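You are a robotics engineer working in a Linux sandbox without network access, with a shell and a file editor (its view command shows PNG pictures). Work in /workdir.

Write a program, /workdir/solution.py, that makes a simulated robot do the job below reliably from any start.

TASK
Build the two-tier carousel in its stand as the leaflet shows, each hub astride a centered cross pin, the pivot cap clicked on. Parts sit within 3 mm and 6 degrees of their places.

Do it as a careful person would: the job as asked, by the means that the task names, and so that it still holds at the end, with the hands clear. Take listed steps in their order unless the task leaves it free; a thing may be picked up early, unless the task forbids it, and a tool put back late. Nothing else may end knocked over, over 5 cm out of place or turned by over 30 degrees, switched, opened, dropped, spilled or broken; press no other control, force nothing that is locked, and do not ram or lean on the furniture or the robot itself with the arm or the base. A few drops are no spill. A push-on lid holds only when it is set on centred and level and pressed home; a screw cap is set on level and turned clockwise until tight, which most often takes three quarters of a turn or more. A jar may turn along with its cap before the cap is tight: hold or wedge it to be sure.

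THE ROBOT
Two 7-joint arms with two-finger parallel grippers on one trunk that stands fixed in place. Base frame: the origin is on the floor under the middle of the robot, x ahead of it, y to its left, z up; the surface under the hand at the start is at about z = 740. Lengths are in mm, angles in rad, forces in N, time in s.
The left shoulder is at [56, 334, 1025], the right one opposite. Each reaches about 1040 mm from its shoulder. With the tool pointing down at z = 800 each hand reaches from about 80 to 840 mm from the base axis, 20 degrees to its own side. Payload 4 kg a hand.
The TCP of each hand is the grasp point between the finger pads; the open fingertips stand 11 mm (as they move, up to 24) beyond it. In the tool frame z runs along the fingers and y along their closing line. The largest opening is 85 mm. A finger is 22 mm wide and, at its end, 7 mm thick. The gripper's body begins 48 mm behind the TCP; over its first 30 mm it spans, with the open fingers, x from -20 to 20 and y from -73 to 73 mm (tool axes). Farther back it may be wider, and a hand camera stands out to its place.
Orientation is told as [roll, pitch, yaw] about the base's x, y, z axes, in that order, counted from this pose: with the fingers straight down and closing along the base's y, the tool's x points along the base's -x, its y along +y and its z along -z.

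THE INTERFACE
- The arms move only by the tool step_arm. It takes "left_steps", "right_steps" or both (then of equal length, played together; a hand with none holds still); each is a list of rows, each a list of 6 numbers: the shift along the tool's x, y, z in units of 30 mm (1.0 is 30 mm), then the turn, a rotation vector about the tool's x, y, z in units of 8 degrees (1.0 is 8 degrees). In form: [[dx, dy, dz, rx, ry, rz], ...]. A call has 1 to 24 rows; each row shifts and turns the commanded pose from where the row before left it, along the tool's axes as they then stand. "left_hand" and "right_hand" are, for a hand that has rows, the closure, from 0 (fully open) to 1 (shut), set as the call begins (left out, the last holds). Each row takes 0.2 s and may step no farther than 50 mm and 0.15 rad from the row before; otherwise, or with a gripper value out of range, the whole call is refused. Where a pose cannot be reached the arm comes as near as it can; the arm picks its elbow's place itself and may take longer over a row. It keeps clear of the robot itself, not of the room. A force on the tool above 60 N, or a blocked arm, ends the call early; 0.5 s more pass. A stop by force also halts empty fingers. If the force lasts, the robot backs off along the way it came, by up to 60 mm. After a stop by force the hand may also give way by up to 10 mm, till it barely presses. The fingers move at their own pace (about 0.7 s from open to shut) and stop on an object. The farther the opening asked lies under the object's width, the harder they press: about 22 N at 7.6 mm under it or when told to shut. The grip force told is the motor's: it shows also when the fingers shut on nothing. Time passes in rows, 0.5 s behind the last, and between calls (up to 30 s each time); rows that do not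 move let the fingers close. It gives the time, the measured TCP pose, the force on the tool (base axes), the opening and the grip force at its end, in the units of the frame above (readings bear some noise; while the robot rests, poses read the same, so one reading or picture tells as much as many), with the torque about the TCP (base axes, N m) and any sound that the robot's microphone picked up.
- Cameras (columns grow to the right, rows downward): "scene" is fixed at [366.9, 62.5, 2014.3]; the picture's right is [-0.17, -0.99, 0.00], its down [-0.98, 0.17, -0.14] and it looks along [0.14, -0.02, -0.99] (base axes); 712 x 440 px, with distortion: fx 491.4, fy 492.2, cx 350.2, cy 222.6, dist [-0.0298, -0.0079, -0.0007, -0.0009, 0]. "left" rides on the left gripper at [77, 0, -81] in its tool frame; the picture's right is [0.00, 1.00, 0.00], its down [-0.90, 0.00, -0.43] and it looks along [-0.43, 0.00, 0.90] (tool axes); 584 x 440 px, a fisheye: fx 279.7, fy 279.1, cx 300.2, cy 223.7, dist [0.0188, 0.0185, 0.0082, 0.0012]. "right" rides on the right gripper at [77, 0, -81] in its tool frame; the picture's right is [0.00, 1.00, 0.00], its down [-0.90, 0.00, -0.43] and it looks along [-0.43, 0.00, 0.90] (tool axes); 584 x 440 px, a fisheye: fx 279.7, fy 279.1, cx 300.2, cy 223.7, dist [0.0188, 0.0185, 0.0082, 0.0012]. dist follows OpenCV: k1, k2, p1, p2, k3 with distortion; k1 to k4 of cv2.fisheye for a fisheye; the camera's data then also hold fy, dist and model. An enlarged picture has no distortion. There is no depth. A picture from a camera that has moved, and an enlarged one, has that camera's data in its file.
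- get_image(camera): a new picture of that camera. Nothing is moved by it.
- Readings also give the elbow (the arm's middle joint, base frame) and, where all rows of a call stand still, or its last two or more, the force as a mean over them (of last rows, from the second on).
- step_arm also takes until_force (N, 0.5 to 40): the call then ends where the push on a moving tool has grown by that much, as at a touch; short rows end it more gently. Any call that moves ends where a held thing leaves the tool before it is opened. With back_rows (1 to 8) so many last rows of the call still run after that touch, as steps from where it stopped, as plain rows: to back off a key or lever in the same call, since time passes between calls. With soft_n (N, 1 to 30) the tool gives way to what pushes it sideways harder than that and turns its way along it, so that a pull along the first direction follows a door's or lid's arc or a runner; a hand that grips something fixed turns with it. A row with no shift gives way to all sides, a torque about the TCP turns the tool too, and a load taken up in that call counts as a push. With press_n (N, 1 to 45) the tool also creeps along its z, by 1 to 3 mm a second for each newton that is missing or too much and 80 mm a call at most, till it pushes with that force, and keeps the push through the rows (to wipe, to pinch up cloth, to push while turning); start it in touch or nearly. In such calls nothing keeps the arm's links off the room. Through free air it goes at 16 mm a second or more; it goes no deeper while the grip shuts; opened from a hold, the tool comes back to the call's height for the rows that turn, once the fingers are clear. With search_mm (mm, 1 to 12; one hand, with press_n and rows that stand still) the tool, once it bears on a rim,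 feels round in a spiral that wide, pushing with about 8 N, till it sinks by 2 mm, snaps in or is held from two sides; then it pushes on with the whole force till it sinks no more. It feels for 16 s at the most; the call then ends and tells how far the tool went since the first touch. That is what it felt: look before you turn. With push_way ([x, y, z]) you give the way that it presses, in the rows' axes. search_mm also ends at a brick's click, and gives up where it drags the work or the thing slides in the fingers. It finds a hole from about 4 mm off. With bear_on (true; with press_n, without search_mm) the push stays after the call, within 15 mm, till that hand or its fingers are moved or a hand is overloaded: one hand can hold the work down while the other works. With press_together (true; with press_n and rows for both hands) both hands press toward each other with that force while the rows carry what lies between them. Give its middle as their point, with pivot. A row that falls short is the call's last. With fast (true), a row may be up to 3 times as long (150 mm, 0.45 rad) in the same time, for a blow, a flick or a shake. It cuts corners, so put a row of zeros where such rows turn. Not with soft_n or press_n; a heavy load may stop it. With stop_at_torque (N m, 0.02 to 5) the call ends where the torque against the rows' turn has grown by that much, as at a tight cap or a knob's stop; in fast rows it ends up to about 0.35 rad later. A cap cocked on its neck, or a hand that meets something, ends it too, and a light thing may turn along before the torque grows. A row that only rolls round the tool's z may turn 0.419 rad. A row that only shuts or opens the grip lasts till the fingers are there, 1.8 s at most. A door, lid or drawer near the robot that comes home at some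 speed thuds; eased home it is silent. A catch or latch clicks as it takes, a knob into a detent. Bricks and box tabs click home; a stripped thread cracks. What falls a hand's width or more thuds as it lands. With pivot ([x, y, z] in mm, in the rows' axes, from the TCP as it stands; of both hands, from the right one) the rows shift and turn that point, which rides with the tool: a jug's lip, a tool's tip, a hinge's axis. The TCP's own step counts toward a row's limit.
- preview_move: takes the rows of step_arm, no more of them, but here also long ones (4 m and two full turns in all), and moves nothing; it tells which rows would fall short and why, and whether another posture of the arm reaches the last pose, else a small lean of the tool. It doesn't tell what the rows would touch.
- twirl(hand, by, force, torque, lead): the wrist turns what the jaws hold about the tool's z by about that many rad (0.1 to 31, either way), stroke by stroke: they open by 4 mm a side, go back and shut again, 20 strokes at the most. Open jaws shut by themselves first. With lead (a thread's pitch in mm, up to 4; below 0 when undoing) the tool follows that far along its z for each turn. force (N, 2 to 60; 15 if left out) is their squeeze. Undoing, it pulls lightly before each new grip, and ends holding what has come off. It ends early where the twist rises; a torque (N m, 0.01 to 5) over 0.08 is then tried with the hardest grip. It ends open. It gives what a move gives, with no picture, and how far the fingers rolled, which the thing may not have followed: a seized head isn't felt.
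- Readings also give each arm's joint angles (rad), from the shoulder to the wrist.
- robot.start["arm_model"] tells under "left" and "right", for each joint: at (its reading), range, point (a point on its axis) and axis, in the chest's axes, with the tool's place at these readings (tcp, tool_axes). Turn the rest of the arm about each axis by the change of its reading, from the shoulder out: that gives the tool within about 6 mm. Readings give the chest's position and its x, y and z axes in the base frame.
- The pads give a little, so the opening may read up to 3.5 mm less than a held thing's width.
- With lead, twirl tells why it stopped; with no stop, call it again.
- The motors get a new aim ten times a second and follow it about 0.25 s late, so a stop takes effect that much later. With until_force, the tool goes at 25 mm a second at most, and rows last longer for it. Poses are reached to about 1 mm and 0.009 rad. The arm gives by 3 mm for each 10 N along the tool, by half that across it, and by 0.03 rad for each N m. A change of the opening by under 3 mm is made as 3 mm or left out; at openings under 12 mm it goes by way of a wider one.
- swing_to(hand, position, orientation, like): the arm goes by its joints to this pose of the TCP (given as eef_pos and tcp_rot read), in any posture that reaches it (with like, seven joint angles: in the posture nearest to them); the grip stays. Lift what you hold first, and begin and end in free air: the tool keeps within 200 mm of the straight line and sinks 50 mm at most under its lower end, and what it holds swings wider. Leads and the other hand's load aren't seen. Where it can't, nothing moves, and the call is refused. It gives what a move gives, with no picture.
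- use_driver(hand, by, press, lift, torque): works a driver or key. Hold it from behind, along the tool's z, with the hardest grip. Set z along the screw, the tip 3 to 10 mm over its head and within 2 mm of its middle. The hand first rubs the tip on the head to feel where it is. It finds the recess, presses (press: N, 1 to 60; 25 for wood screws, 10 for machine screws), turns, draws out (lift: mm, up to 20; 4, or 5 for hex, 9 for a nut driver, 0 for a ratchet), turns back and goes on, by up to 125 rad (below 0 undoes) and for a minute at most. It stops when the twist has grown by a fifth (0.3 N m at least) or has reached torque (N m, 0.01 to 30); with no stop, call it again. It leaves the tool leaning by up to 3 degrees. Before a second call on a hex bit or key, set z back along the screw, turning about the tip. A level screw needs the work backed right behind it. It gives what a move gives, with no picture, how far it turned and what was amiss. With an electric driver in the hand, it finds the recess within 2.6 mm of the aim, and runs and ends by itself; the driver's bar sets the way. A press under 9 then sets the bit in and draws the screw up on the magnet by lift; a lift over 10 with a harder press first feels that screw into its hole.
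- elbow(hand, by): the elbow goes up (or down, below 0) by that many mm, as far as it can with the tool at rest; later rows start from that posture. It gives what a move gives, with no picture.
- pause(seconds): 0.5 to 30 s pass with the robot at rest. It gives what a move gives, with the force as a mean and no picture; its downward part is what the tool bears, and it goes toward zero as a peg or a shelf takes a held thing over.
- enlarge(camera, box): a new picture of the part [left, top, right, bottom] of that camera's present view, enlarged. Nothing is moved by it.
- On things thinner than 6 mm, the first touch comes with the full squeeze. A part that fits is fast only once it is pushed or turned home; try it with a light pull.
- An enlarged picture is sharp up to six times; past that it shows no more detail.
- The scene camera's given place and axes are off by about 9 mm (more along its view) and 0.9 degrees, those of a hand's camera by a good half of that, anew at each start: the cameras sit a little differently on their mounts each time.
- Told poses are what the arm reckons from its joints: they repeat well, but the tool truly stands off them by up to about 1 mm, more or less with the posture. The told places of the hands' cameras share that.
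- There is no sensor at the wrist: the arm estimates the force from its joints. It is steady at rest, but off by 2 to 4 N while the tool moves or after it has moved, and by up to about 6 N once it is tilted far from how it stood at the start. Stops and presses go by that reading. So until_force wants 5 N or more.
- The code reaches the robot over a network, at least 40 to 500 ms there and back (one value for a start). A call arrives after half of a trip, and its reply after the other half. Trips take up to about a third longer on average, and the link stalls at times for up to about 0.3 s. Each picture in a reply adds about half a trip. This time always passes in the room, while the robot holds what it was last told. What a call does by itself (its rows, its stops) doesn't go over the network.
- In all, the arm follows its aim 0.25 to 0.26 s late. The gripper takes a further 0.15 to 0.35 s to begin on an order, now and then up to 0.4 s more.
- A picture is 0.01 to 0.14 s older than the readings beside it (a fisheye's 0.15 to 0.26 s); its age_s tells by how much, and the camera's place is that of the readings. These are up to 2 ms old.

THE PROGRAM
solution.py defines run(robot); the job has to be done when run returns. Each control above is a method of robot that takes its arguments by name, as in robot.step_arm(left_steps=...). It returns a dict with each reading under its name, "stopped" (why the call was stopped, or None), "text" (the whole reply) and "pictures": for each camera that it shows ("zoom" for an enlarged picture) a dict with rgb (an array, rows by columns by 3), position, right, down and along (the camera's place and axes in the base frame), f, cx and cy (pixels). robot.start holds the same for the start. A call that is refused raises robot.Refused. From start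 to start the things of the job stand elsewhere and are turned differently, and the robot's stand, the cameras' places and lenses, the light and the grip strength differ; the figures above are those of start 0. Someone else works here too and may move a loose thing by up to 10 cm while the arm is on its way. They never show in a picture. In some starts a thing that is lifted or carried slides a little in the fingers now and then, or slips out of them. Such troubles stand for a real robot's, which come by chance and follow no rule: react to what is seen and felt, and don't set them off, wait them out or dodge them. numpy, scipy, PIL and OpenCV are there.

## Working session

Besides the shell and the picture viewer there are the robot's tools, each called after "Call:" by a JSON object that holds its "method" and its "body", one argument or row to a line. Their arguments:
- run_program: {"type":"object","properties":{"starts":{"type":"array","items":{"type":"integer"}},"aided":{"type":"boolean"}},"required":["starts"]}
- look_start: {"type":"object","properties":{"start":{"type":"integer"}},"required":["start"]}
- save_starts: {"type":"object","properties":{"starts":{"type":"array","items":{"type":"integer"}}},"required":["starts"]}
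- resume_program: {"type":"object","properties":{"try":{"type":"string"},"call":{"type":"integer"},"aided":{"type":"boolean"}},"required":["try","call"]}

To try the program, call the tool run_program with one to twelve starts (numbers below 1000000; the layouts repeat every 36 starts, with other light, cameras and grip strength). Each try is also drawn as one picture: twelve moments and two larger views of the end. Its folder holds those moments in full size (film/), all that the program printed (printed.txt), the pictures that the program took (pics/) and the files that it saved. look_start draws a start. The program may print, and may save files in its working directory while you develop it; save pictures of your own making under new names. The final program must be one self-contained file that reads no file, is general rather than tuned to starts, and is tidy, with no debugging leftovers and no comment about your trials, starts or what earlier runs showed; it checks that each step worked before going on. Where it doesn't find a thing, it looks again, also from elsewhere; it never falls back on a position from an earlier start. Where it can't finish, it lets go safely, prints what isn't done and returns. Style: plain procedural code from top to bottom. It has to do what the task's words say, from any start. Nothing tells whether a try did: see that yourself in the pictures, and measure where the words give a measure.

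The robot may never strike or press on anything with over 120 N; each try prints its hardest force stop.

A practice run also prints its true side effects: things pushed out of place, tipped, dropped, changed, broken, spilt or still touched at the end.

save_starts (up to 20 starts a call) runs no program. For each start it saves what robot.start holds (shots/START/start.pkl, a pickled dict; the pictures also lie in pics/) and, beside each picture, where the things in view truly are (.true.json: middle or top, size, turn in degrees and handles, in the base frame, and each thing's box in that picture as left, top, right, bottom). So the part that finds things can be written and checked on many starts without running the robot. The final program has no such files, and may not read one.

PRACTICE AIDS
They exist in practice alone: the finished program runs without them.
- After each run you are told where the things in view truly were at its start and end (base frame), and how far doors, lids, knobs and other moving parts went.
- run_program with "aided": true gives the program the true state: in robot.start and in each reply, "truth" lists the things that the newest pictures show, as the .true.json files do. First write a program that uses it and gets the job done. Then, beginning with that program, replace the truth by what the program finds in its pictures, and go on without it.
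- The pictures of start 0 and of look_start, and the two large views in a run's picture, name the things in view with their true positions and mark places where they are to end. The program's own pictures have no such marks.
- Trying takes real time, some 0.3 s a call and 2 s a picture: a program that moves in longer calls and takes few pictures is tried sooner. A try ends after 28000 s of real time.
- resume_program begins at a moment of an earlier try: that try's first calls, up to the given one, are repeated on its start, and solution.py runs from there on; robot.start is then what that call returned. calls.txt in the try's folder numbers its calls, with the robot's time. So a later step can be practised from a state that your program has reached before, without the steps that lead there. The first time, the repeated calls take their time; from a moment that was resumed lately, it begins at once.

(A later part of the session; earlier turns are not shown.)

```bash
cd /workdir && cat src/d_find.py src/f_run.py
```

```text
# ---------------------------------------------------------------- finding the parts

SEEN, CLEARLY = 0.3, 0.4


def overlook(hand, point, height=310.0):
    """A picture from above of what lies round a point."""
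    choices = [(turn(z=k * math.pi) @ way, math.exp(-2 * abs(tilt)))
               for k in range(2) for tilt in (0.0, 0.2, -0.2, 0.4, -0.4, 0.6, -0.6) for way in (turn(y=tilt), turn(x=tilt))]
    begin(hand, [[shift(*point) @ way @ lean(0) @ shift(z=-height)] for way, _ in choices], np.array([liking for _, liking in choices]))
    return look(hand, point, 300)


def level_grid(low, high, z, pitch):
    x, y = np.meshgrid(np.arange(low[0], high[0], pitch), np.arange(low[1], high[1], pitch))
    return np.dstack([x, y, np.full_like(x, z)])


def paleness(image):
    """0 on the wood, about 0.4 on the foam and about 1 on the parts, whatever the shadows."""
    blue = cv2.GaussianBlur(image[..., 2] - image[..., 0], (0, 0), 1.0)
    return np.clip((blue - np.percentile(blue, 10)) / 0.45, 0, 1.4)


def speckle(image):
    grey = image.mean(-1)
    grain = np.abs(grey - cv2.GaussianBlur(grey, (0, 0), 2.0))
    return cv2.medianBlur(np.clip(grain * 3000, 0, 255).astype(np.uint8), 9) * (paleness(image) < 0.75) / np.float32(255)


def mosaic(views, grid, layer):
    """A map of what a layer of the pictures shows at the grid's points, mostly as seen from straight above."""
    total, weights = np.zeros(grid.shape[:2], np.float32), np.full(grid.shape[:2], 1e-12, np.float32)
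    for view in views:
        pixels = project(view, grid)[0]
        weight = unit(camera_pose(view)[:3, 3] - grid)[..., 2] ** 40 * past_fingers(view, grid)
        total += weight * sample(layer(view["image"]), pixels)
        weights += weight
    return total / weights


def outlines(lying, views, low, high, count):
    """The poses, clearest first, at which the views show a pale patch as long and wide as these edge points."""
    pitch = 1.5
    lowest, highest = lying.min(0), lying.max(0)
    middle, half = (lowest + highest) / 2, (highest - lowest)[:2] / 2
    grid = level_grid(low, high, middle[2], pitch)
    pale = mosaic(views, grid, paleness)
    size = pale.shape[::-1]
    side = int(math.hypot(*size))
    depth = np.clip(half, 3, 7)
    beyond = 1 + 0.12 * (highest - lowest)[2] + 3
    angles = np.arange(0, math.pi, np.clip(0.7 * (half.min() + 2) / half.max(), 0.05, 0.2))
    scores = []
    for angle in angles:
        onto = cv2.getRotationMatrix2D((size[0] / 2, size[1] / 2), math.degrees(angle), 1)
        onto[:, 2] += (side - np.array(size)) / 2
        turned, steps = cv2.warpAffine(pale, onto, (side, side), borderMode=cv2.BORDER_REPLICATE), []
        for axis in (0, 1):
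            length = 2 * max(half[1 - axis] - 0.6 * half[axis], 0.4 * half[1 - axis], 1.5)
            strips = cv2.blur(turned, tuple(int(v / pitch) | 1 for v in np.roll([depth[axis], length], axis)))
            inner, outer = round((half[axis] - depth[axis] / 2 - 0.5) / pitch), round((half[axis] + beyond) / pitch)
            steps += [np.roll(strips, way * inner, 1 - axis) - np.roll(strips, way * outer, 1 - axis) for way in (1, -1)]
        scores.append(cv2.warpAffine(reduce(np.minimum, steps) / 2 + sum(steps) / 8, onto, size, flags=cv2.WARP_INVERSE_MAP))
    best, found = np.max(scores, 0), []
    for _ in range(count):
        row, column = np.unravel_index(best.argmax(), best.shape)
        if best[row, column] < 0.12:
            break
        angle = angles[np.argmax([score[row, column] for score in scores])]
        found.append(shift(*grid[row, column, :2]) @ turn(z=angle) @ shift(*-middle[:2]))
        best[np.all(np.abs(carry(inv(found[-1]), grid) - middle)[..., :2] < half + 12, -1)] = 0
    return found


def past_fingers(view, points):
    pixels = project(view, points)[0]
    return in_picture(view, pixels) & (pixels[..., 1] - view["centre"][1] < 0.17 * view["f"])


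def sightings(kinds, resting, floor, views, low, high, count):
    """Up to count parts, of these like-sized kinds, that rest so (a pose at x = y = 0) between low and high and are not yet known.

    Each is told as its pose and its support for each of the kinds. The last view is the present one: what it shows is enlarged.
    """
    lying = carry(resting, MODELS[kinds[0]]["runs"].reshape(-1, 3))
    lying = lying[lying[:, 2] > floor - 1]
    found = []
    for place in outlines(lying, views, low, high, count + 12):
        middle = shift(*carry(place, (lying.min(0) + lying.max(0)) / 2))
        if len(found) == count or any(distance(MODELS[kind_of(name)], pose, middle[:3, 3]) < 6 for name, pose in parts.items()):
            continue
        near = sorted(views, key=lambda view: norm(project(view, middle[:3, 3])[0] - 292))
        near = [dict(view, floor=floor) for view in near[:2]]
        spun = [middle @ turn(z=spin) @ inv(middle) @ place @ resting for spin in (0, math.pi, *np.arange(0.27, QUARTER, 0.27))]
        balls = [focus(kinds[0], guess) for guess in spun[:dict(tray=0, pole=2).get(kinds[0], 1)]]
        closer = [look(views[-1]["hand"], point, radius + 10, floor) for point, radius in balls if past_fingers(views[-1], point)]
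        fits = {}
        for kind in kinds:
            square = resting[2, 2] > 0.99 and kind in ("socket", "hub", "tray")
            spread = [4, 4, 0.7, 0.005, 0.005, 0.15 if square else 0.02 if kind == "pole" else 0.05]
            guesses = spun[:1] + spun[2:] if square else spun[:1] if resting[2, 2] > 0.99 else spun[:2]
            pose = max((fit(kind, guess, closer or near[:1], spread, middle) for guess in guesses), key=lambda result: result[1])[0]
            fits[kind] = fit(kind, pose, closer or near, np.multiply(spread, 0.5), middle)
        if max(support for _, support in fits.values()) > SEEN:
            found.append(fits)
    return found


def calibrate(hand, spot):
    """Finds how a camera sits on its mount, from the speckles of the foam round a spot as several poses show them."""
    stops = [(0, 0, -95, 0, 0, 0.9), (0, 0, -95, 0, 0, 0), (0, 0, -95, 0, 0, -0.9), (0, 0, -200, 0, 0, -0.9), (0, 0, -200, 0, 0, 0.9),
             (-30, 50, -135, 0, 0, 0), (30, -50, -135, 0, 0, 0), (0, 0, -120, 0, 0.4, 0), (0, 0, -120, 0, -0.3, 0)]
    outward = spot - arms[hand]["points"][1]
    above = [shift(*spot) @ turn(z=math.atan2(outward[1], outward[0])) @ lean(tilt) @ turn(z=math.pi) for tilt in (0.1, 0.3, 0.5)]
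    ways, views = [[pose @ nudge(stop) for stop in stops] for pose in above], []
    for pose in ways[begin(hand, ways, np.array([1, 0.8, 0.6]))]:
        move(hand, pose, 45)
        views.append(look(hand, spot, 0.5 * norm(pose[:3, 3] - spot) + 40))
    grid, sift, marks = level_grid(spot - 100, spot + 100, FOAM_Z, 0.4), cv2.SIFT_create(1500, contrastThreshold=0.02), []
    for view in views:
        grey = np.exp(sample(view["image"], project(view, grid)[0])).mean(-1)
        keys, codes = sift.detectAndCompute(np.clip(grey * 100 / np.median(grey), 0, 255).astype(np.uint8), None)
        points = grid[0, 0] + 0.4 * np.array([(*key.pt, 0) for key in keys])
        marks.append((points, project(view, points)[0], codes))
    pairs = []
    for i, j in combinations(range(len(views)), 2):
        found = cv2.BFMatcher().knnMatch(marks[i][2], marks[j][2], k=2)
        same = np.array([(a.queryIdx, a.trainIdx) for a, b in found if a.distance < 0.7 * b.distance], int).reshape(-1, 2)
        if len(same) >= 15:
            apart = marks[i][0][same[:, 0]] - marks[j][0][same[:, 1]]
            same = same[norm(apart - np.median(apart, 0), axis=1) < 4]
        if len(same) >= 15:
            same = same[::max(1, len(same) // 80)]
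            pairs.append((views[i], marks[i][1][same[:, 0]], views[j], marks[j][1][same[:, 1]]))
    if len(pairs) < 12:
        raise Trouble("the %s camera saw too little of the foam" % hand)

    def on_foam(view, pixels, z):
        camera = camera_pose(view)
        rays = np.c_[(pixels - view["centre"]) / view["f"], np.ones(len(pixels))] @ camera[:3, :3].T
        return (camera[:2, 3] + rays[:, :2] * (z - camera[2, 3]) / rays[:, 2:]).ravel()

    def mismatch(x):
        mount_error[hand] = x[:6]
        z = FOAM_Z + x[6]
        return np.concatenate([on_foam(a, in_a, z) - on_foam(b, in_b, z) for a, in_a, b, in_b in pairs] + [np.full(50, 0.3 * x[6])])

    mount_error[hand] = least_squares(mismatch, np.zeros(7), loss="soft_l1", f_scale=0.3, x_scale=[1, 1, 1] + [0.005] * 3 + [1]).x[:6]


TABLE_LOW, TABLE_HIGH = (170, -760), (900, 660)
SURVEY = {"left": ((400, 330), (720, 140), (720, 400)), "right": ((400, -130), (400, -480), (720, -480), (720, -150))}
LYING = turn(x=QUARTER)
STOCK = {"tray": (2, shift(z=TABLE_Z), TABLE_Z), "socket": (1, shift(z=SOCKET_Z), SOCKET_Z - 20),
         "pole": (1, shift(z=781.5) @ LYING, FOAM_Z), "partition": (8, shift(z=771), FOAM_Z),
         "hub": (2, shift(z=FOAM_Z), FOAM_Z), "collar": (2, shift(z=FOAM_Z), FOAM_Z),
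         "pin": (2, shift(z=775) @ LYING, FOAM_Z), "cap": (1, shift(z=FOAM_Z), FOAM_Z)}


def survey():
    """Looks the table over, calibrates both cameras on the foam mats and notes where the parts are."""
    views = []
    for hand, side in (("left", 1), ("right", -1)):
        park(other_hand(hand))
        own = [overlook(hand, np.array([x, y, FOAM_Z])) for x, y in SURVEY[hand]]
        grid = level_grid(TABLE_LOW, TABLE_HIGH, FOAM_Z, 3)
        foam = cv2.blur(mosaic(own, grid, speckle), (31, 61)) * (side * grid[..., 1] > 0)
        spot = grid[foam > 0.75 * foam.max()].mean(0)
        furniture[1:] = [(LEAFLET, shift(spot[0] + 85, 0, TABLE_Z) @ turn(y=0.47))]
        calibrate(hand, spot)
        views += own + [overlook(hand, spot, 280)]
    for kind, (count, resting, floor) in STOCK.items():
        if kind == "hub":
            discs = sightings(("hub", "collar"), resting, floor, views, TABLE_LOW, TABLE_HIGH, 4)
            discs.sort(key=lambda fits: fits["collar"][1] - fits["hub"][1])
        found = discs[:2] if kind == "hub" else discs[2:] if kind == "collar" else \
            sightings((kind,), resting, floor, views, TABLE_LOW, TABLE_HIGH, count)
        poses = sorted((fits[kind][0] for fits in found), key=lambda pose: pose[0, 3] if kind == "pin" else -pose[1, 3])
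        for number, pose in enumerate(poses, 1):
            parts[kind if count == 1 else "%s %d" % (kind, number)] = pose
    across = math.atan2(parts["pole"][0, 2], -parts["pole"][1, 2])
    for name in ("hub 1", "hub 2"):
        parts[name] = parts[name] @ turn(z=QUARTER * round((across - heading(parts[name])) / QUARTER))


def look_down(point):
    """A picture from above by a hand that is free."""
    hand = other_hand(*held) if held else "left" if point[1] > 0 else "right"
    park(other_hand(hand))
    return overlook(hand, point, 280)


def search(kind, spot):
    """Finds a part of this kind that is not yet known, round a spot or else anywhere on the table: its pose, and the floor there."""
    spots = [np.array([x, y, FOAM_Z]) for hand in HANDS for x, y in SURVEY[hand]]
    for point in [np.r_[spot[:2], FOAM_Z]] + sorted(spots, key=lambda point: norm(point - spot)):
        try:
            views = [look_down(point)]
        except Trouble:
            continue
        found = [(*fits[kind], floor) for resting, floor in [STOCK[kind][1:]]
                 for fits in sightings((kind,), resting, floor, views, point - 260, point + 260, 1)]
        pose, support, floor = max(found, key=lambda result: result[1], default=(None, 0, None))
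        if support > (SEEN if kind == "tray" else CLEARLY):
            return pose, floor
    raise Trouble("no %s is to be found" % kind)


def refind(name):
    """Finds a loose part that may not be where it was, and returns the floor under it."""
    kind, last = kind_of(name), parts.pop(name)
    try:
        pose, floor = search(kind, carry(last, MODELS[kind]["skin"].mean(0)))
        last = pose @ turn(z=QUARTER * round((heading(last) - heading(pose)) / QUARTER)) if kind == "hub" else pose
    finally:
        parts[name] = last
    return floor


def riders(name):
    return [rider for other, base in fitted.items() if base == name for rider in [other] + riders(other)]


def displace(name, change):
    """Notes that a part has moved, together with what sits on it."""
    for moved in [name] + riders(name):
        parts[moved] = change @ parts[moved]


def refind_stand():
    """Looks from above whether the stand has moved."""
    if not fitted:
        refind("socket")
        return
    top = ["socket", *[name for name in fitted if kind_of(name) == "tray"]][-1]
    view = dict(look_down(parts[top][:3, 3]), floor=parts[top][2, 3] - 20)
    pose, support = max((fit(kind_of(top), shift(x, y) @ parts[top], [view], [4, 4, 0.3, 0.001, 0.001, 0.04], None, [("pole", parts["pole"])])
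                         for x, y in product((0, -15, 15), repeat=2)), key=lambda result: result[1])
    if support > SEEN:
        displace("socket", pose @ inv(parts[top]))
# ---------------------------------------------------------------- the job

STEPS = ["pole", "pin 1", "hub 1", "tray 1", "partition 1", "partition 2", "partition 3", "partition 4", "collar 1",
         "pin 2", "hub 2", "tray 2", "partition 5", "partition 6", "partition 7", "partition 8", "collar 2", "cap"]


def stand_clear():
    """Sets down what is still held, and takes both hands away."""
    for hand in HANDS:
        try:
            if hand in held:
                withdraw(hand)
                put_back(hand)
        except Trouble:
            if hand in held:
                move(hand, shift(z=-300) @ aim[hand], 5, until_force=7)
                release(hand)
                move(hand, aim[hand] @ shift(z=-50))
        try:
            park(hand)
        except Trouble as trouble:
            print("Trouble: %s." % trouble)


def run(robot):
    connect(robot)
    left = list(STEPS)
    try:
        survey()
        while left:
            install(left[0])
            left.pop(0)
        press_cap()
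        print("The carousel is built.")
    except Trouble as trouble:
        print("Stopped: %s. Not done: %s." % (trouble, ", ".join(left + ["the cap's click"])))
    stand_clear()
```

```bash
cd /workdir && cat src/e_handle.py
```

```text
# ---------------------------------------------------------------- handling the parts

LEAN = math.radians(42)
WIDTHS = dict(pole=19.0, pin=6.0, hub=30.0, tray=62.0, partition=5.0, collar=32.0, cap=27.0)
ALONG_PIN = np.array([[0, 1, 0, 0], [0, 0, 1, 0], [1, 0, 0, 0], [0, 0, 0, 1.0]])
HOVER = 55.0
LET_GO = dict(pole=0.0, pin=21.5, hub=0.0, tray=0.0, partition=1.0, collar=0.5, cap=0.5)


def jaw_room(kind):
    return WIDTHS[kind] + (16 if kind in ("partition", "pin") else 20)


def spins(count):
    return [turn(z=2 * math.pi * k / count) for k in range(count)]


def grasps(kind):
    """The tool poses, in the part's frame, by which it can be held, each with a liking for it."""
    def pinch(x, z, tilt=LEAN):
        return shift(x, 0, z) @ lean(tilt) @ shift(-11 * np.sign(tilt), 0, -fingertip(WIDTHS[kind]))

    if kind == "pole":
        return [(turn(z=roll - QUARTER) @ pinch(-3.6, 95, tilt), 0.2 + 2 * abs(roll))
                for roll in (0, 0.25, -0.25, 0.4, -0.4) for tilt in (0.785, 0.68)]
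    if kind == "pin":
        return [(end @ turn(z=roll) @ ALONG_PIN @ pinch(-7, -8.5), 1 - abs(roll))
                for end in (np.eye(4), turn(y=math.pi)) for roll in (0, 0.2, -0.2, 0.35, -0.35)]
    if kind == "partition":
        return [(spin @ pinch(x - 5 * np.sign(tilt), 5, tilt), (1 - abs(x) / 100) * (1 - 0.3 * abs(tilt)))
                for spin in spins(2) for x in (0, 25, -25) for tilt in (0, 0.25, -0.25, 0.5, -0.5, 0.72, -0.72)]
    count, x, z = dict(hub=(4, -0.2, 18.0), tray=(4, -1.3, 6.5), collar=(24, 0, 5.2), cap=(24, 0, 2.7))[kind]
    return [(spin @ pinch(x, z), 1.0) for spin in spins(count)]


def site(name):
    """Where a part belongs: the part that takes it, its possible poses on that, and its gates, which are the distances from
    there at which it has to enter something."""
    kind, number = kind_of(name), int((name.split() + [1])[1]) - 1
    hole = HOLES[number // 4 if kind == "partition" else number]
    if kind == "pole":
        return "socket", spins(4), [FOOT]
    if kind == "pin":
        rolls = (0, 0.35, -0.35, 0.7, -0.7)
        return "pole", [shift(z=hole) @ spin @ turn(x=roll) @ inv(ALONG_PIN) @ end for spin in spins(2) for roll in rolls
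                        for end in (np.eye(4), turn(y=math.pi))], [PIN_HALF + POLE_R]
    if kind == "partition":
        slot = turn(z=(0, 2, 1, 3)[number % 4] * QUARTER) @ shift(SLOT_R, 0, TRAY_FLOOR + 25)
        return "tray %d" % (number // 4 + 1), [slot @ spin for spin in spins(2)], [TRAY_TOP - TRAY_FLOOR]
    if kind == "tray":
        hub = inv(parts["pole"]) @ parts["hub %d" % (number + 1)]
        seat = shift(*carry(hub, (0, 0, HUB_FLANGE))) @ turn(z=heading(hub))
        return "pole", [seat @ spin for spin in spins(4)], [POLE_TOP - seat[2, 3], HUB_TOP - HUB_FLANGE]
    hub = hole + 3 - HUB_SLOT
    height, count = dict(hub=(hub, 2), collar=(hub + HUB_FLANGE + TRAY_FLOOR + 50, 24), cap=(POLE_TOP - CAP_BORE, 24))[kind]
    return "pole", [shift(z=height) @ spin for spin in spins(count)], [POLE_TOP - height] + [HUB_SLOT] * (kind == "hub")


def outward(kind, seat, in_hand):
    """The direction in which a held part comes away from its seat."""
    return seat[:3, 2] * (np.sign(inv(in_hand)[2, 3]) if kind == "pin" else 1)


def withdrawn(kind, seat, in_hand, back):
    """The tool's pose while the part that it holds is still that far from its seat."""
    return shift(*back * outward(kind, seat, in_hand)) @ seat @ inv(in_hand)


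def placing_way(kind, seat, in_hand, gates):
    way = [withdrawn(kind, seat, in_hand, back) for back in np.linspace(gates[0] + 22, LET_GO[kind], 2 + int(gates[0] / 70))]
    return way + [way[-1] @ shift(z=-50)]


def choose(name):
    """The hand and the grasp that best serve both for taking a part and for fitting it, and the posture above the part."""
    kind, (base, seats, gates) = kind_of(name), site(name)
    options, best = grasps(kind), (0, None, None, None)
    for hand in HANDS:
        ways = [[shift(z=HOVER) @ parts[name] @ grasp, parts[name] @ grasp] for grasp, _ in options]
        q, ease = postures(hand, ways, jaw_room(kind), (name, *HANDS), job["floor"])
        ease *= [liking for _, liking in options]
        able = [k for k in np.argsort(-ease)[:max(3, 90 // len(seats))] if ease[k] > 0]
        if able:
            ways = [placing_way(kind, parts[base] @ seat, inv(options[k][0]), gates) for k in able for seat in seats]
            both = ease[able] * postures(hand, ways, jaw_room(kind), (name, *HANDS))[1].reshape(len(able), -1).max(1)
            both *= 1.0 if (hand == "left") == (parts[name][1, 3] > 0) else 0.6
            if both.max() > best[0]:
                k = able[both.argmax()]
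                best = (both.max(), hand, options[k][0], q[k])
    if not best[0]:
        raise Trouble("neither hand can take the %s to its place" % name)
    return best[1:]


# ---------------------------------------------------------------- measuring at close range

PLAY = dict(socket=[2, 2, 0.7, 0.003, 0.003, 0.02], pole=[1.2, 1.2, 0.4, 0.005, 0.005, 0.01], tray=[1.5, 1.5, 1, 0.012, 0.012, 0.02])


def refit(kind, guess, views, spread, basis, others):
    """A fit near the guess, or one farther off where that is clearly better."""
    near = fit(kind, guess, views, spread, basis, others)
    far = fit(kind, guess, views, np.multiply(spread, 4), basis, others)
    if far[1] > near[1] + 0.03:
        far = fit(kind, far[0], views, spread, basis, others)
    return far if far[1] > near[1] + 0.07 else near


def neighbours(name, point):
    """The things that may hide some of a part from a camera that looks at this point."""
    return [(kind_of(other), pose) for other, pose in parts.items() if other != name and distance(MODELS[kind_of(other)], pose, point) < 150]


def measure(name, views, spread, basis=None, needed=SEEN, elsewhere=()):
    """Refits a part to the views, and tells whether it was seen there. It may also be at one of the poses listed elsewhere."""
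    others = neighbours(name, carry(views[0]["tool"], (40, 0, -20)))
    pose, support = max((refit(kind_of(name), guess, views, spread, basis, others) for guess in [parts[name], *elsewhere]),
                        key=lambda result: result[1])
    if support > needed:
        displace(name, pose @ inv(parts[name]))
    return support > needed


def pads(hand):
    """A frame, in the tool's, between the finger pads and level with the held part."""
    name, in_hand = held[hand]
    return shift(z=fingertip(WIDTHS[kind_of(name)]) - 10) @ turn(y=math.atan2(in_hand[0, 2], in_hand[2, 2]))


def measure_load(hand, view):
    """Refits the held part in the hand, and tells whether it was seen there. A partition shows only its edge."""
    name, in_hand = held[hand]
    kind = kind_of(name)
    others = [(kind_of(other), inv(view["tool"]) @ parts[other]) for other in ("pole", "socket") if other in parts]
    spread = [0.01, 0.3, 0.01, 0.004, 0.0001, 0.004] if kind == "partition" else [0.6, 0.3, 1.5, 0.004, 0.015, 0.03 if kind == "pole" else 0.004]
    pose, support = refit(kind, in_hand, [dict(view, tool=np.eye(4), floor=-1000, load=[])], spread, pads(hand), others)
    if support > SEEN:
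        held[hand] = (name, pose)
    return support > SEEN


def witness(hand):
    """The other hand looks from the side how a pin or a partition lies in the fingers, which their own camera sees end on."""
    (name, in_hand), other = held[hand], other_hand(hand)
    kind, base, where = kind_of(name), site(name)[0], tool(hand)
    point = carry(where @ in_hand, (0, 0, -15 * (kind == "partition")))
    choices = list(product((0, math.pi), (0, 0.35, -0.35, 0.7, -0.7), (1.0, 1.2), (170, 280, 420)))
    bearing = math.atan2(where[1, 1], where[0, 1])
    begin(other, [[shift(*point) @ turn(z=bearing + side + aslant) @ lean(tilt) @ shift(z=-far)] for side, aslant, tilt, far in choices],
          np.array([math.exp(-abs(aslant) - far / 500) for _, aslant, _, far in choices]))
    view = look(other, point, 90)
    seen, support = fit(kind_of(base), parts[base], [view], [1.5, 1.5, 1.5, 0.001, 0.001, 0.001], None, neighbours(base, point))
    if support > SEEN:
        view["tool"] = parts[base] @ inv(seen) @ view["tool"]
    pose, support = refit(kind, where @ in_hand, [view], [1.5, 0.05, 2.5, 0.001, 0.03, 0.001], where @ pads(hand), neighbours(name, point))
    if support > SEEN:
        held[hand] = (name, inv(where) @ pose)
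    park(other)


def stereo(hand, point, radius, floor=0.0, orbit=False):
    """Two pictures of a point, from left and right of where the tool is; in an orbit the tool turns round the point."""
    def aside(share):
        return shift(*point) @ turn(z=0.17 * share) @ shift(*-point) @ aim[hand] if orbit else aim[hand] @ shift(y=30 * share)

    views = []
    for pose in [farthest(hand, [aside(side * k / 3) for k in (1, 2, 3)]) for side in (1, -1)]:
        move(hand, pose)
        views.append(look(hand, point, radius, floor))
    return views


def close_up(hand, name, floor=0.0):
    """Two pictures of a part that lies under the fingers. They stand aside for a partition, so that both its ends show."""
    middle, (point, radius) = aim[hand], focus(kind_of(name), parts[name])
    if kind_of(name) == "partition" and name not in fitted:
        move(hand, farthest(hand, [shift(z=3 * k) @ shift(*-10 * k * unit(middle[:3, 0] * [1, 1, 0])) @ middle for k in (1, 2, 3, 4)]))
    views = stereo(hand, point, radius, floor)
    move(hand, middle)
    return views


# ---------------------------------------------------------------- taking and fitting a part

TRIES = [(0, 0, 0), (0, 0, 0), (1, 0, 0), (-1, 0, 0), (0, 0, 1), (0, 0, -1), (0, 0.8, 0), (0, -0.8, 0), (2, 0, 0), (-2, 0, 0), (0, 0, 2), (0, 0, -2)]


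def take(hand, name, grasp):
    """Shuts the fingers, which are round the part."""
    width = WIDTHS[kind_of(name)]
    offset = gap(tool(hand), parts[name] @ grasp)
    grip(hand, max(0.0, width - 10))
    if not -3.5 < now[hand + "_width"] - width < 1.5:
        raise Trouble("the fingers missed the %s" % name)
    opening[hand] = round(now[hand + "_width"])
    held[hand] = (name, shift(offset[0], 0, offset[2]) @ inv(grasp))
    del parts[name]
    fitted.pop(name, None)


def release(hand):
    name, in_hand = held.pop(hand)
    parts[name] = tool(hand) @ in_hand
    grip(hand, jaw_room(kind_of(name)))


def fetch(name):
    """Picks a loose part up."""
    kind, floor = kind_of(name), job["floor"]
    hand, grasp, posture = choose(name)
    park(other_hand(hand))
    travel(hand, shift(z=HOVER) @ parts[name] @ grasp, posture)
    grip(hand, jaw_room(kind))
    point, radius = focus(kind, parts[name])
    tilt = 0.02 if kind in ("partition", "pole") else 0.003
    try:
        if not measure(name, close_up(hand, name, floor), [2, 2, 0.7, tilt, tilt, 0.025], shift(*point), CLEARLY):
            raise Trouble("the %s is not where it was" % name)
        for height in (30, 0):
            goal = shift(z=height) @ parts[name] @ grasp
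            if move(hand, goal, 5, until_force=7) if height else settle(hand, goal):
                raise Trouble("the fingers met something at the %s" % name)
            if not measure(name, [look(hand, point, radius, floor)], [0.5, 0.5, 0.4, 0.003, 0.003, 0.005], shift(*point), CLEARLY):
                raise Trouble("the %s is no longer under the fingers" % name)
        job.update(hand=hand, origin=parts[name], grasp=shift(*LET_GO[kind] * outward(kind, np.eye(4), inv(grasp))) @ grasp)
        take(hand, name, grasp)
    except Trouble:
        grip(hand, jaw_room(kind))
        move(hand, shift(z=HOVER) @ aim[hand])
        raise
    if move(hand, shift(z=25) @ aim[hand], 4, until_force=15):
        raise Trouble("the %s did not come up freely" % name)
    move(hand, farthest(hand, [shift(z=HOVER * k / 3) @ aim[hand] for k in (1, 2, 3)]), 15)


def seat_of(name):
    base, seats, _ = site(name)
    return parts[base] @ seats[job["seat"]]


def target(hand, back):
    """The tool's pose while its load is still that far from its seat."""
    name, in_hand = held[hand]
    return withdrawn(kind_of(name), seat_of(name), in_hand, back)


def way_out(name):
    return outward(kind_of(name), seat_of(name), inv(job["grasp"]))


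def still_out(hand, name):
    """How far a part, held or not, is from its seat."""
    pose = tool(hand) @ held[hand][1] if hand in held else parts[name]
    ends = [(-55, 0, 0), (55, 0, 0)] if kind_of(name) == "partition" else [(0, 0, 0)]
    return max((carry(pose, ends) - carry(seat_of(name), ends)) @ way_out(name))


def sight(hand, twice=False):
    """Looks at the held part and at what takes it, and refits both. A tray hides the pole till it is on it."""
    name, in_hand = held[hand]
    kind, (base, _, gates) = kind_of(name), site(name)
    hiding = kind == "tray" and still_out(hand, name) > gates[0] - 30
    height, radius = dict(pole=(0, 75), partition=(-10, 120), tray=(25, 65)).get(kind, (0, 55))
    point = carry(tool(hand) @ in_hand, (0, 0, height))
    views = stereo(hand, point, radius, orbit=kind == "tray") if twice and not hiding else [look(hand, point, radius)]
    if not measure_load(hand, views[-1]):
        raise Trouble("the %s is not seen in the hand" % name)
    if not hiding:
        views = [dict(view, load=[(kind, view["tool"] @ held[hand][1])]) for view in views]
        if not measure(base, views, np.multiply(PLAY[kind_of(base)], 1 if twice else 0.35)) and twice and kind != "tray":
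            raise Trouble("the %s is not where it was" % base)


def enter(hand, gate):
    """Feeds the held part through a gate; where it catches, it backs off, looks again and tries a little aside."""
    name = held[hand][0]
    kind = kind_of(name)
    for number, (ahead, across, spin) in enumerate(sorted(TRIES, key=lambda step: kind == "pole" and any(step[:2]))):
        in_hand = held[hand][1]
        closing = in_hand[1, :3]
        aside = shift(*ahead * np.cross(closing, (0, 0, 1)) + across * closing) @ turn(z=spin * dict(pole=0.05, partition=0.004).get(kind, 0.02))
        if not settle(hand, target(hand, gate + 2.5) @ in_hand @ aside @ inv(in_hand)):
            move(hand, target(hand, max(gate - 5.5, 0)) @ in_hand @ aside @ inv(in_hand), 1.2, until_force=7)
        sight(hand)
        if still_out(hand, name) < gate - 3.5:
            held[hand] = (name, held[hand][1] @ inv(aside))
            return
        move(hand, shift(*8 * way_out(name)) @ aim[hand], 4)
        if number == 1 and kind in ("pin", "partition"):
            witness(hand)
        sight(hand)
    if kind == "hub" and gate == HUB_SLOT:
        held[hand] = (name, held[hand][1] @ turn(z=QUARTER))
    raise Trouble("the %s does not go in" % name)


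def present(hand):
    """Takes the held part to where it starts on its way in."""
    name, in_hand = held[hand]
    kind, (base, seats, gates) = kind_of(name), site(name)
    job["seat"] = begin(hand, [placing_way(kind, parts[base] @ seat, in_hand, gates) for seat in seats])


def feed(hand):
    """Lines the held part up by sight at each gate that is still ahead, feeds it in as far as it can be held, and lets it go."""
    name = held[hand][0]
    kind, gates = kind_of(name), site(name)[2]
    for gate in gates:
        if still_out(hand, name) > gate - 3.5:
            if move(hand, target(hand, gate + 20), 5, until_force=10):
                raise Trouble("the %s sticks on its way in" % name)
            sight(hand, twice=gate == gates[0] or kind == "tray")
            move(hand, target(hand, gate + 12))
            enter(hand, gate)
    short = max(0, (carry(seat_of(name), job["grasp"][:3, 3]) - target(hand, 0)[:3, 3]) @ way_out(name))
    if still_out(hand, name) > short + 10:
        move(hand, target(hand, short + 6), 5, until_force=10)
    move(hand, target(hand, short), 1.5, until_force=7)
    sight(hand)
    if still_out(hand, name) > short + dict(pole=15, tray=6, partition=12, collar=10, cap=6).get(kind, 2.5):
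        raise Trouble("the %s does not go home" % name)
    release(hand)


def mount(hand):
    """Feeds the held part in. If it slips out of the fingers once it is on its way in, it is looked for at its place."""
    name = held[hand][0]
    base, _, gates = site(name)
    try:
        feed(hand)
    except Slip:
        if still_out(hand, name) > gates[0]:
            raise
        if kind_of(name) != "pin":
            parts[name] = seat_of(name)
    fitted[name] = base


def misfit(hand, name):
    """Stands back from a part that is let go at its place, and measures how far off its seat it is: in mm, or in twos of degrees."""
    kind, (base, _, gates) = kind_of(name), site(name)
    grip(hand, jaw_room(kind))
    for back in (50, 75):
        move(hand, parts[name] @ job["grasp"] @ shift(z=-back), 5, until_force=10)
        views = close_up(hand, name)
        measure(base, views, PLAY[kind_of(base)])
        caught = [shift(*gate * way_out(name)) @ seat_of(name) for gate in gates if gate < 25]
        if measure(name, views, [1, 1, 1.5, 0.012, 0.012, 0.015], elsewhere=caught):
            return np.abs(gap(seat_of(name), parts[name]) * [1, 1, 1, 29, 29, 29]).max()
    del fitted[name]
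    raise Trouble("the %s is not seen in its place" % name)


def regrasp(hand, name):
    """Takes a part anew that is part way in; a pin, by its end."""
    if move(hand, parts[name] @ job["grasp"] @ shift(z=-6), 5, until_force=8) or settle(hand, parts[name] @ job["grasp"]):
        raise Trouble("the fingers met something at the %s" % name)
    take(hand, name, job["grasp"])


def withdraw(hand):
    """Draws the held part out of what takes it."""
    name = held[hand][0]
    if "seat" in job:
        left = site(name)[2][0] + 22 - still_out(hand, name)
        if left > 2 and move(hand, shift(*left * way_out(name)) @ aim[hand], 5, until_force=15):
            raise Trouble("the %s does not come out again" % name)


def put_back(hand):
    """Sets the held part down where it was taken from."""
    place = job["origin"] @ inv(held[hand][1])
    begin(hand, [[shift(z=HOVER) @ place]])
    move(hand, shift(z=20) @ place, 5, until_force=7)
    measure_load(hand, look(hand, *focus(kind_of(held[hand][0]), tool(hand) @ held[hand][1])))
    move(hand, shift(z=0.5) @ job["origin"] @ inv(held[hand][1]), 3, until_force=7)
    release(hand)
    move(hand, shift(z=HOVER) @ aim[hand])


def recover(name):
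    """After a mishap: gets clear of the carousel, and looks again where the part and the stand are."""
    hand = job.get("hand")
    if hand in held:
        withdraw(hand)
        if kind_of(name) == "partition":
            witness(hand)
        else:
            put_back(hand)
    if job.pop("seat", None) is not None:
        refind_stand()
    if hand not in held:
        job["floor"] = refind(name)


def install(name):
    """Takes a part to its place and sees that it sits there. After a mishap it goes on from wherever the part then is."""
    job.clear()
    job["floor"] = STOCK[kind_of(name)][2]
    allowed, upset = 1.3 if kind_of(name) == "pin" else 2.2, False
    for _ in range(12):
        try:
            if name not in fitted:
                if upset:
                    recover(name)
                if not held:
                    fetch(name)
                present(job["hand"])
            elif misfit(job["hand"], name) < allowed:
                return
            else:
                allowed = min(3.0, allowed + 0.2)
                regrasp(job["hand"], name)
            mount(job["hand"])
        except Trouble as trouble:
            print("Trouble: %s." % trouble)
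            upset = True
    raise Trouble("the %s could not be fitted" % name)


def press_cap():
    """Presses the cap straight down with shut fingers, harder each time, till it clicks."""
    top = shift(*carry(parts["cap"], (0, 0, CAP_TOP + 35)))
    choices = list(product(spins(12), (0.0, 0.12, 0.25)))
    ways = [[top @ spin @ lean(tilt) @ shift(z=-fingertip(6))] for spin, tilt in choices]
    liking = np.array([1 - 2 * tilt for _, tilt in choices])
    hand = handier(ways, liking)
    above = ways[begin(hand, ways, liking)][0]
    grip(hand, 0)
    for force in (25, 35, 45):
        move(hand, shift(z=-31) @ above, 8, until_force=8)
        call("step_arm", **{hand + "_steps": [[0.0] * 6] * 8}, press_n=force, push_way=(-above[2, :3]).tolist())
        move(hand, shift(z=40) @ aim[hand])
        aim[hand] = tool(hand)
        if job["clicked"]:
            return
    raise Trouble("the cap does not click on")


def connect(robot):
    now.update(robot.start)
    session.update({"robot": robot, "at rest": True, "lenses": robot.start["pictures"]})
    for hand in HANDS:
        learn_arm(hand, robot.start)
        aim[hand], opening[hand], mount_error[hand] = tool(hand), 85.0, np.zeros(6)
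```

```bash
cd /workdir && for f in dev/build.py dev/log.py dev/env.py dev/r_w.py dev/show.sh dev/fits.py; do echo "=== $f"; cat $f; done; ls runs; nproc; free -g
```

```text
=== dev/build.py
"""build.py [devscript]: concatenates src/*.py (+ dev logging + a dev script) into solution.py"""
import sys,glob
s="\n\n".join(open(f).read().rstrip("\n")+"\n" for f in sorted(glob.glob('/workdir/src/*.py')))
if len(sys.argv)>1:
    s+="\n\n"+open('/workdir/dev/log.py').read()
    for f in sys.argv[1:]:
        if f!='log': s+="\n\n"+open(f).read()
open('/workdir/solution.py','w').write(s)
compile(s,'solution.py','exec')
=== dev/log.py
import pickle as _pickle, time as _time
np.set_printoptions(suppress=True, precision=2, linewidth=170)
_LOG = open("log.txt", "a")
_DEV = dict(n=0, views=0, fits=0)
def say(*a):
    print(*a, file=_LOG, flush=True)
def desc(T):
    return f"{np.round(T[:3,3],2)} rpy {np.round(Rotation.from_matrix(T[:3,:3]).as_euler('xyz',degrees=True),2)}"
_call = call
def call(control, **a):
    try: r = _call(control, **a)
    except session["robot"].Refused as e:
        say("  REFUSED", control, e); _DEV["n"] += 1; raise
    except Slip as e:
        _DEV["n"] += 1; say(f"  #{_DEV['n']} t{now['time']:.0f} SLIP in {control}", e, desc(parts[str(e).split(" slipped")[0][4:]]), now["text"].splitlines()[-1][:150]); raise
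    _DEV["n"] += 1
    if control == "swing_to" and np.abs(joints(a["hand"]) - a["like"]).max() > 0.3: say("  POSTURE DIFFERS", np.array(a["like"]))
    h = a.get("hand") or a.get("camera") or ("left" if "left_steps" in a else "right" if "right_steps" in a else _DEV.get("h", "right")); _DEV["h"] = h
    o = {k: v for k, v in a.items() if k not in ("hand", "camera", "position", "orientation", "like", h + "_steps", "seconds")}
    if control == "pause": say(f"  #{_DEV['n']} pause miss", gap(aim[h], tool(h)) * [1,1,1,57.3,57.3,57.3], "F", now[h+'_force'])
    elif control != "enlarge":
        say(f"  #{_DEV['n']} t{now['time']:.0f} {control[:5]} {h[0]} n{len(a.get(h + '_steps', []))} {o or ''} p{now[h+'_eef_pos']} F{now[h+'_force']} M{now[h+'_moment']} w{now[h+'_width']} q{np.round(joints(h),2)}", r or "", now.get("sound", "") or "")
        pass
    extra = [l for l in now["text"].splitlines() if not l.startswith(("left_", "right_", "chest", "time", "stopped in row", "left joints", "right joints"))]
    if extra and control not in ("enlarge", "get_image"): say("     text:", " | ".join(extra))
    return r
def pack(v):
    return dict(v, image=cv2.imencode(".png", np.round(np.exp(v["image"]) - 12).astype(np.uint8))[1])
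_look = look
def look(*a, **k):
    v = _look(*a, **k); v["id"] = _DEV["n"]
    _pickle.dump(pack(v), open(f"v{v['id']:04d}.pkl", "wb"))
    return v
def snapshot(tag):
    _pickle.dump(dict(n=_DEV["n"], parts=parts, held=held, fitted=fitted, job=job, aim=aim, opening=opening, arms=arms, furniture=furniture, mount_error=mount_error,
                      session={k: v for k, v in session.items() if k != "robot"}), open(f"s_{tag}.pkl", "wb"))
    say("SNAPSHOT", tag, "call", _DEV["n"])
def restore(robot, path):
    s = _pickle.load(open(path, "rb")); _DEV["n"] = s["n"]; now.update(robot.start); session.update(s["session"], robot=robot)
    fitted.update(s.get("fitted", {})); job.update(s.get("job", {}))
    for k in ("parts", "held", "aim", "opening", "arms", "mount_error"): globals()[k].update(s[k])
    furniture[:] = s["furniture"]
_fit = refit
def refit(kind, guess, views, spread, basis=None, others=()):
    t = _time.time(); pose, support = _fit(kind, guess, views, spread, basis, others)
    if _DEV.get("fitlog", True):
        _DEV["fits"] += 1; ids = [v.get("id") for v in views]; inhand = np.allclose(views[0]["tool"], np.eye(4))
        b = guess if basis is None else basis
        say(f"   fit{_DEV['fits']} {kind}{' INHAND' if inhand else ''} v{ids} s={support:.2f} d={np.round(gap(b, pose @ inv(guess) @ b) * [1,1,1,57.3,57.3,57.3], 2)} {desc(pose)} {_time.time()-t:.1f}s")
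        _pickle.dump(dict(kind=kind, guess=guess, pose=pose, ids=ids, spread=spread, basis=basis, others=others, inhand=inhand, support=support, floor=views[0]["floor"], mount=dict(mount_error)), open(f"f{_DEV['fits']:04d}.pkl", "wb"))
    return pose, support
_survey = survey
def survey():
    _DEV["fitlog"] = False; t = _time.time(); _survey(); _DEV["fitlog"] = True
    say("survey took", round(_time.time() - t), "mount", {h: np.round(m * [1,1,1,57.3,57.3,57.3], 2) for h, m in mount_error.items()})
    for n, p in parts.items(): say("   ", n, desc(p))
    snapshot("survey")

def _traced(f):
    def g(*a, **k):
        say(">>", f.__name__, *[x for x in a if isinstance(x, (str, float))])
        try: r = f(*a, **k)
        except Trouble as e:
            if not hasattr(e, "told"): say("TROUBLE in", f.__name__, e); e.told = 1; _DEV["tr"] = _DEV.get("tr", 0) + 1; snapshot("trouble%d" % _DEV["tr"])
            raise
        if f.__name__ == "misfit": say("RESULT", a[1], round(r, 2), gap(seat_of(a[1]), parts[a[1]]) * [1, 1, 1, 57.3, 57.3, 57.3])
        if f.__name__ == "refind": say("REFOUND", a[0], desc(parts[a[0]]))
        if f.__name__ == "fetch": snapshot(a[0].replace(" ", "") + "_held")
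        return r
    return g
for _n in "fetch present enter feed misfit regrasp withdraw put_back refind refind_stand witness recover press_cap".split(): globals()[_n] = _traced(globals()[_n])
_install = install
def install(name):
    say("=====", name); _install(name); snapshot(name.replace(" ", ""))
=== dev/env.py
import glob,pickle,time,sys,json
for _f in sorted(glob.glob('/workdir/src/*.py')): exec(compile(open(_f).read(),_f,'exec'))
np.set_printoptions(suppress=True,precision=2,linewidth=170)
def desc(T): return f"{np.round(T[:3,3],2)} rpy {np.round(Rotation.from_matrix(T[:3,:3]).as_euler('xyz',degrees=True),2)}"
def sheet(ims,cols,out='/workdir/dev/m.png'):
    ims=list(ims); h=max(i.shape[0] for i in ims); w=max(i.shape[1] for i in ims)
    ims=[np.pad(i,((0,h-i.shape[0]),(0,w-i.shape[1]),(0,0))) for i in ims]
    while len(ims)%cols: ims.append(ims[0]*0)
    cv2.imwrite(out,np.vstack([np.hstack(ims[i:i+cols]) for i in range(0,len(ims),cols)]))
def picture(v):
    return np.clip((np.exp(v['image'])-12)*(150/np.percentile(np.exp(v['image']),70)),0,255).astype(np.uint8)[...,::-1].copy()
def overlay(things,v,size=None,text=''):
    im=picture(v)
    for (kind,pose,others),col in zip(things,[(0,0,255),(0,255,0),(255,0,0),(0,255,255)]*9):
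        runs=visible_edges(kind,pose,v,others)
        for run in project(v,runs)[0]:
            for p in run[1::4]: cv2.circle(im,tuple(int(round(c*8)) for c in p),9,col,-1,cv2.LINE_AA,3)
    im=im[::-1,::-1].copy()
    im=cv2.resize(im,(size,size),interpolation=cv2.INTER_AREA) if size else im
    cv2.putText(im,text,(3,12),0,0.42,(0,255,255),1)
    return im
def offline(n=0):
    s=pickle.load(open(f'/workdir/shots/{n}/start.pkl','rb')); now.update(s)
    for h in HANDS: learn_arm(h,s); opening[h]=85; mount_error[h]=np.zeros(6)
    return s
def loadview(f):
    v=pickle.load(open(f,'rb')); v.setdefault('load',[]); v['image']=np.log(cv2.imdecode(v['image'],cv2.IMREAD_COLOR).astype(np.float32)+12); return v
def loadviews(run): return [loadview(f) for f in sorted(glob.glob(f'/workdir/runs/{run}/v0*.pkl'))]
def loadstate(f):
    s=pickle.load(open(f,'rb')); session.update(s['session'])
    for k in ("parts", "held", "aim", "opening", "arms", "mount_error"): globals()[k].clear(); globals()[k].update(s[k])
    furniture[:]=s['furniture']; fitted.clear(); fitted.update(s.get('fitted',{})); job.update(s.get('job',{}))
def loadfit(run,n,also=()):
    f=pickle.load(open(f'/workdir/runs/{run}/f{n:04d}.pkl','rb')); mount_error.update(f['mount'])
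    vs=[dict(loadview(f'/workdir/runs/{run}/v{i:04d}.pkl'),floor=f['floor']) for i in f['ids']]
    if f['inhand']: vs=[dict(v,tool=np.eye(4),load=[]) for v in vs]
    f['views']=vs; return f
import re
def state(run,tag):
    loadstate(f'/workdir/runs/{run}/s_{tag}.pkl'); n=pickle.load(open(f'/workdir/runs/{run}/s_{tag}.pkl','rb'))['n']
    for l in open(f'/workdir/runs/{run}/log.txt'):
        m=re.match(r'\s+#(\d+) t\d+ \S+ (\w) .*q\[([^\]]*)\]',l)
        if m and int(m[1])<=n:
            h={'r':'right','l':'left'}[m[2]]; now[h+'_joint angles']=np.array(m[3].split(),float)
    for h in HANDS:
        now[h+'_eef_pos']=aim[h][:3,3]; now[h+'_tcp_rot']=Rotation.from_matrix((aim[h]@lean(0))[:3,:3]).as_euler('xyz')
=== dev/r_w.py
_present = present
def present(hand):
    _present(hand)
    if held[hand][0] in ("pin 1", "partition 1", "partition 3", "partition 6"):
        sight(hand, True); move(hand, target(hand, site(held[hand][0])[2][0] + 10)); b = held[hand][1]; witness(hand)
        say("WITNESS", held[hand][0], gap(b, held[hand][1]) * [1,1,1,57.3,57.3,57.3])
=== dev/show.sh
#!/bin/bash
# show.sh RUN FROM [TO]: log lines without joints/moments
sed -n "/$2/,/${3:-NEVER}/p" /workdir/runs/$1/log.txt | sed -E 's/ q\[[^]]*\]//; s/ M\[[^]]*\]//; s/ [0-9.]+s$//; s/\{.until_force.: /uf/; s/ +/ /g; s/\{.(right|left)_hand.: ([0-9.]{1,4})[0-9]*\}/g\2/' | sed -E "s/ stopped in row ([0-9]+) .*as much as was asked.*/ TOUCH\1/" | grep -v -e " pause " -e "text: .*joints allow a turn[^|]*|  *stopped in row.*" -e "text: .*TOUCH" | cut -c1-190
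=== dev/fits.py
"""fits.py run size n1 n2 ... : overlays of the logged fits (n.k = only view k)"""
exec(open('/workdir/dev/env.py').read())
run,size=sys.argv[1],int(sys.argv[2]); ims=[]
for a in sys.argv[3:]:
    if a[0]=='v': ims.append(overlay([],loadview(f'/workdir/runs/{run}/v{int(a[1:]):04d}.pkl'),size,a)); continue
    n,_,k=a.partition('.'); f=loadfit(run,int(n))
    for v in (f['views'] if not k else [f['views'][int(k)]]): ims.append(overlay([(f['kind'],f['pose'],f['others'])],v,size,f"fit{n} {f['kind']} v{v['id']} {f['support']:.2f}"))
sheet(ims,min(len(ims),max(1,1760//size)))
002_start1
003_start0
004_start0
005_start0
006_start0
007_start19
008_start19
009_start13
009_start6
009_start8
010_start11
010_start12
010_start13
010_start16
010_start2
010_start6
010_start8
010_start9
011_start0
011_start11
011_start2
011_start8
012_start0
012_start11
012_start2
012_start8
013_start11
013_start19
013_start8
014_start11
015_start0
015_start11
015_start2
015_start8
016_start2
017_start2
018_start1
018_start10
018_start3
018_start4
018_start5
018_start6
018_start7
018_start9
019_start1
019_start10
019_start11
019_start3
019_start4
019_start6
019_start7
019_start9
2
               total        used        free      shared  buff/cache   available
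Mem:               3           0           3           0           0           3
Swap:              0           0           0
```

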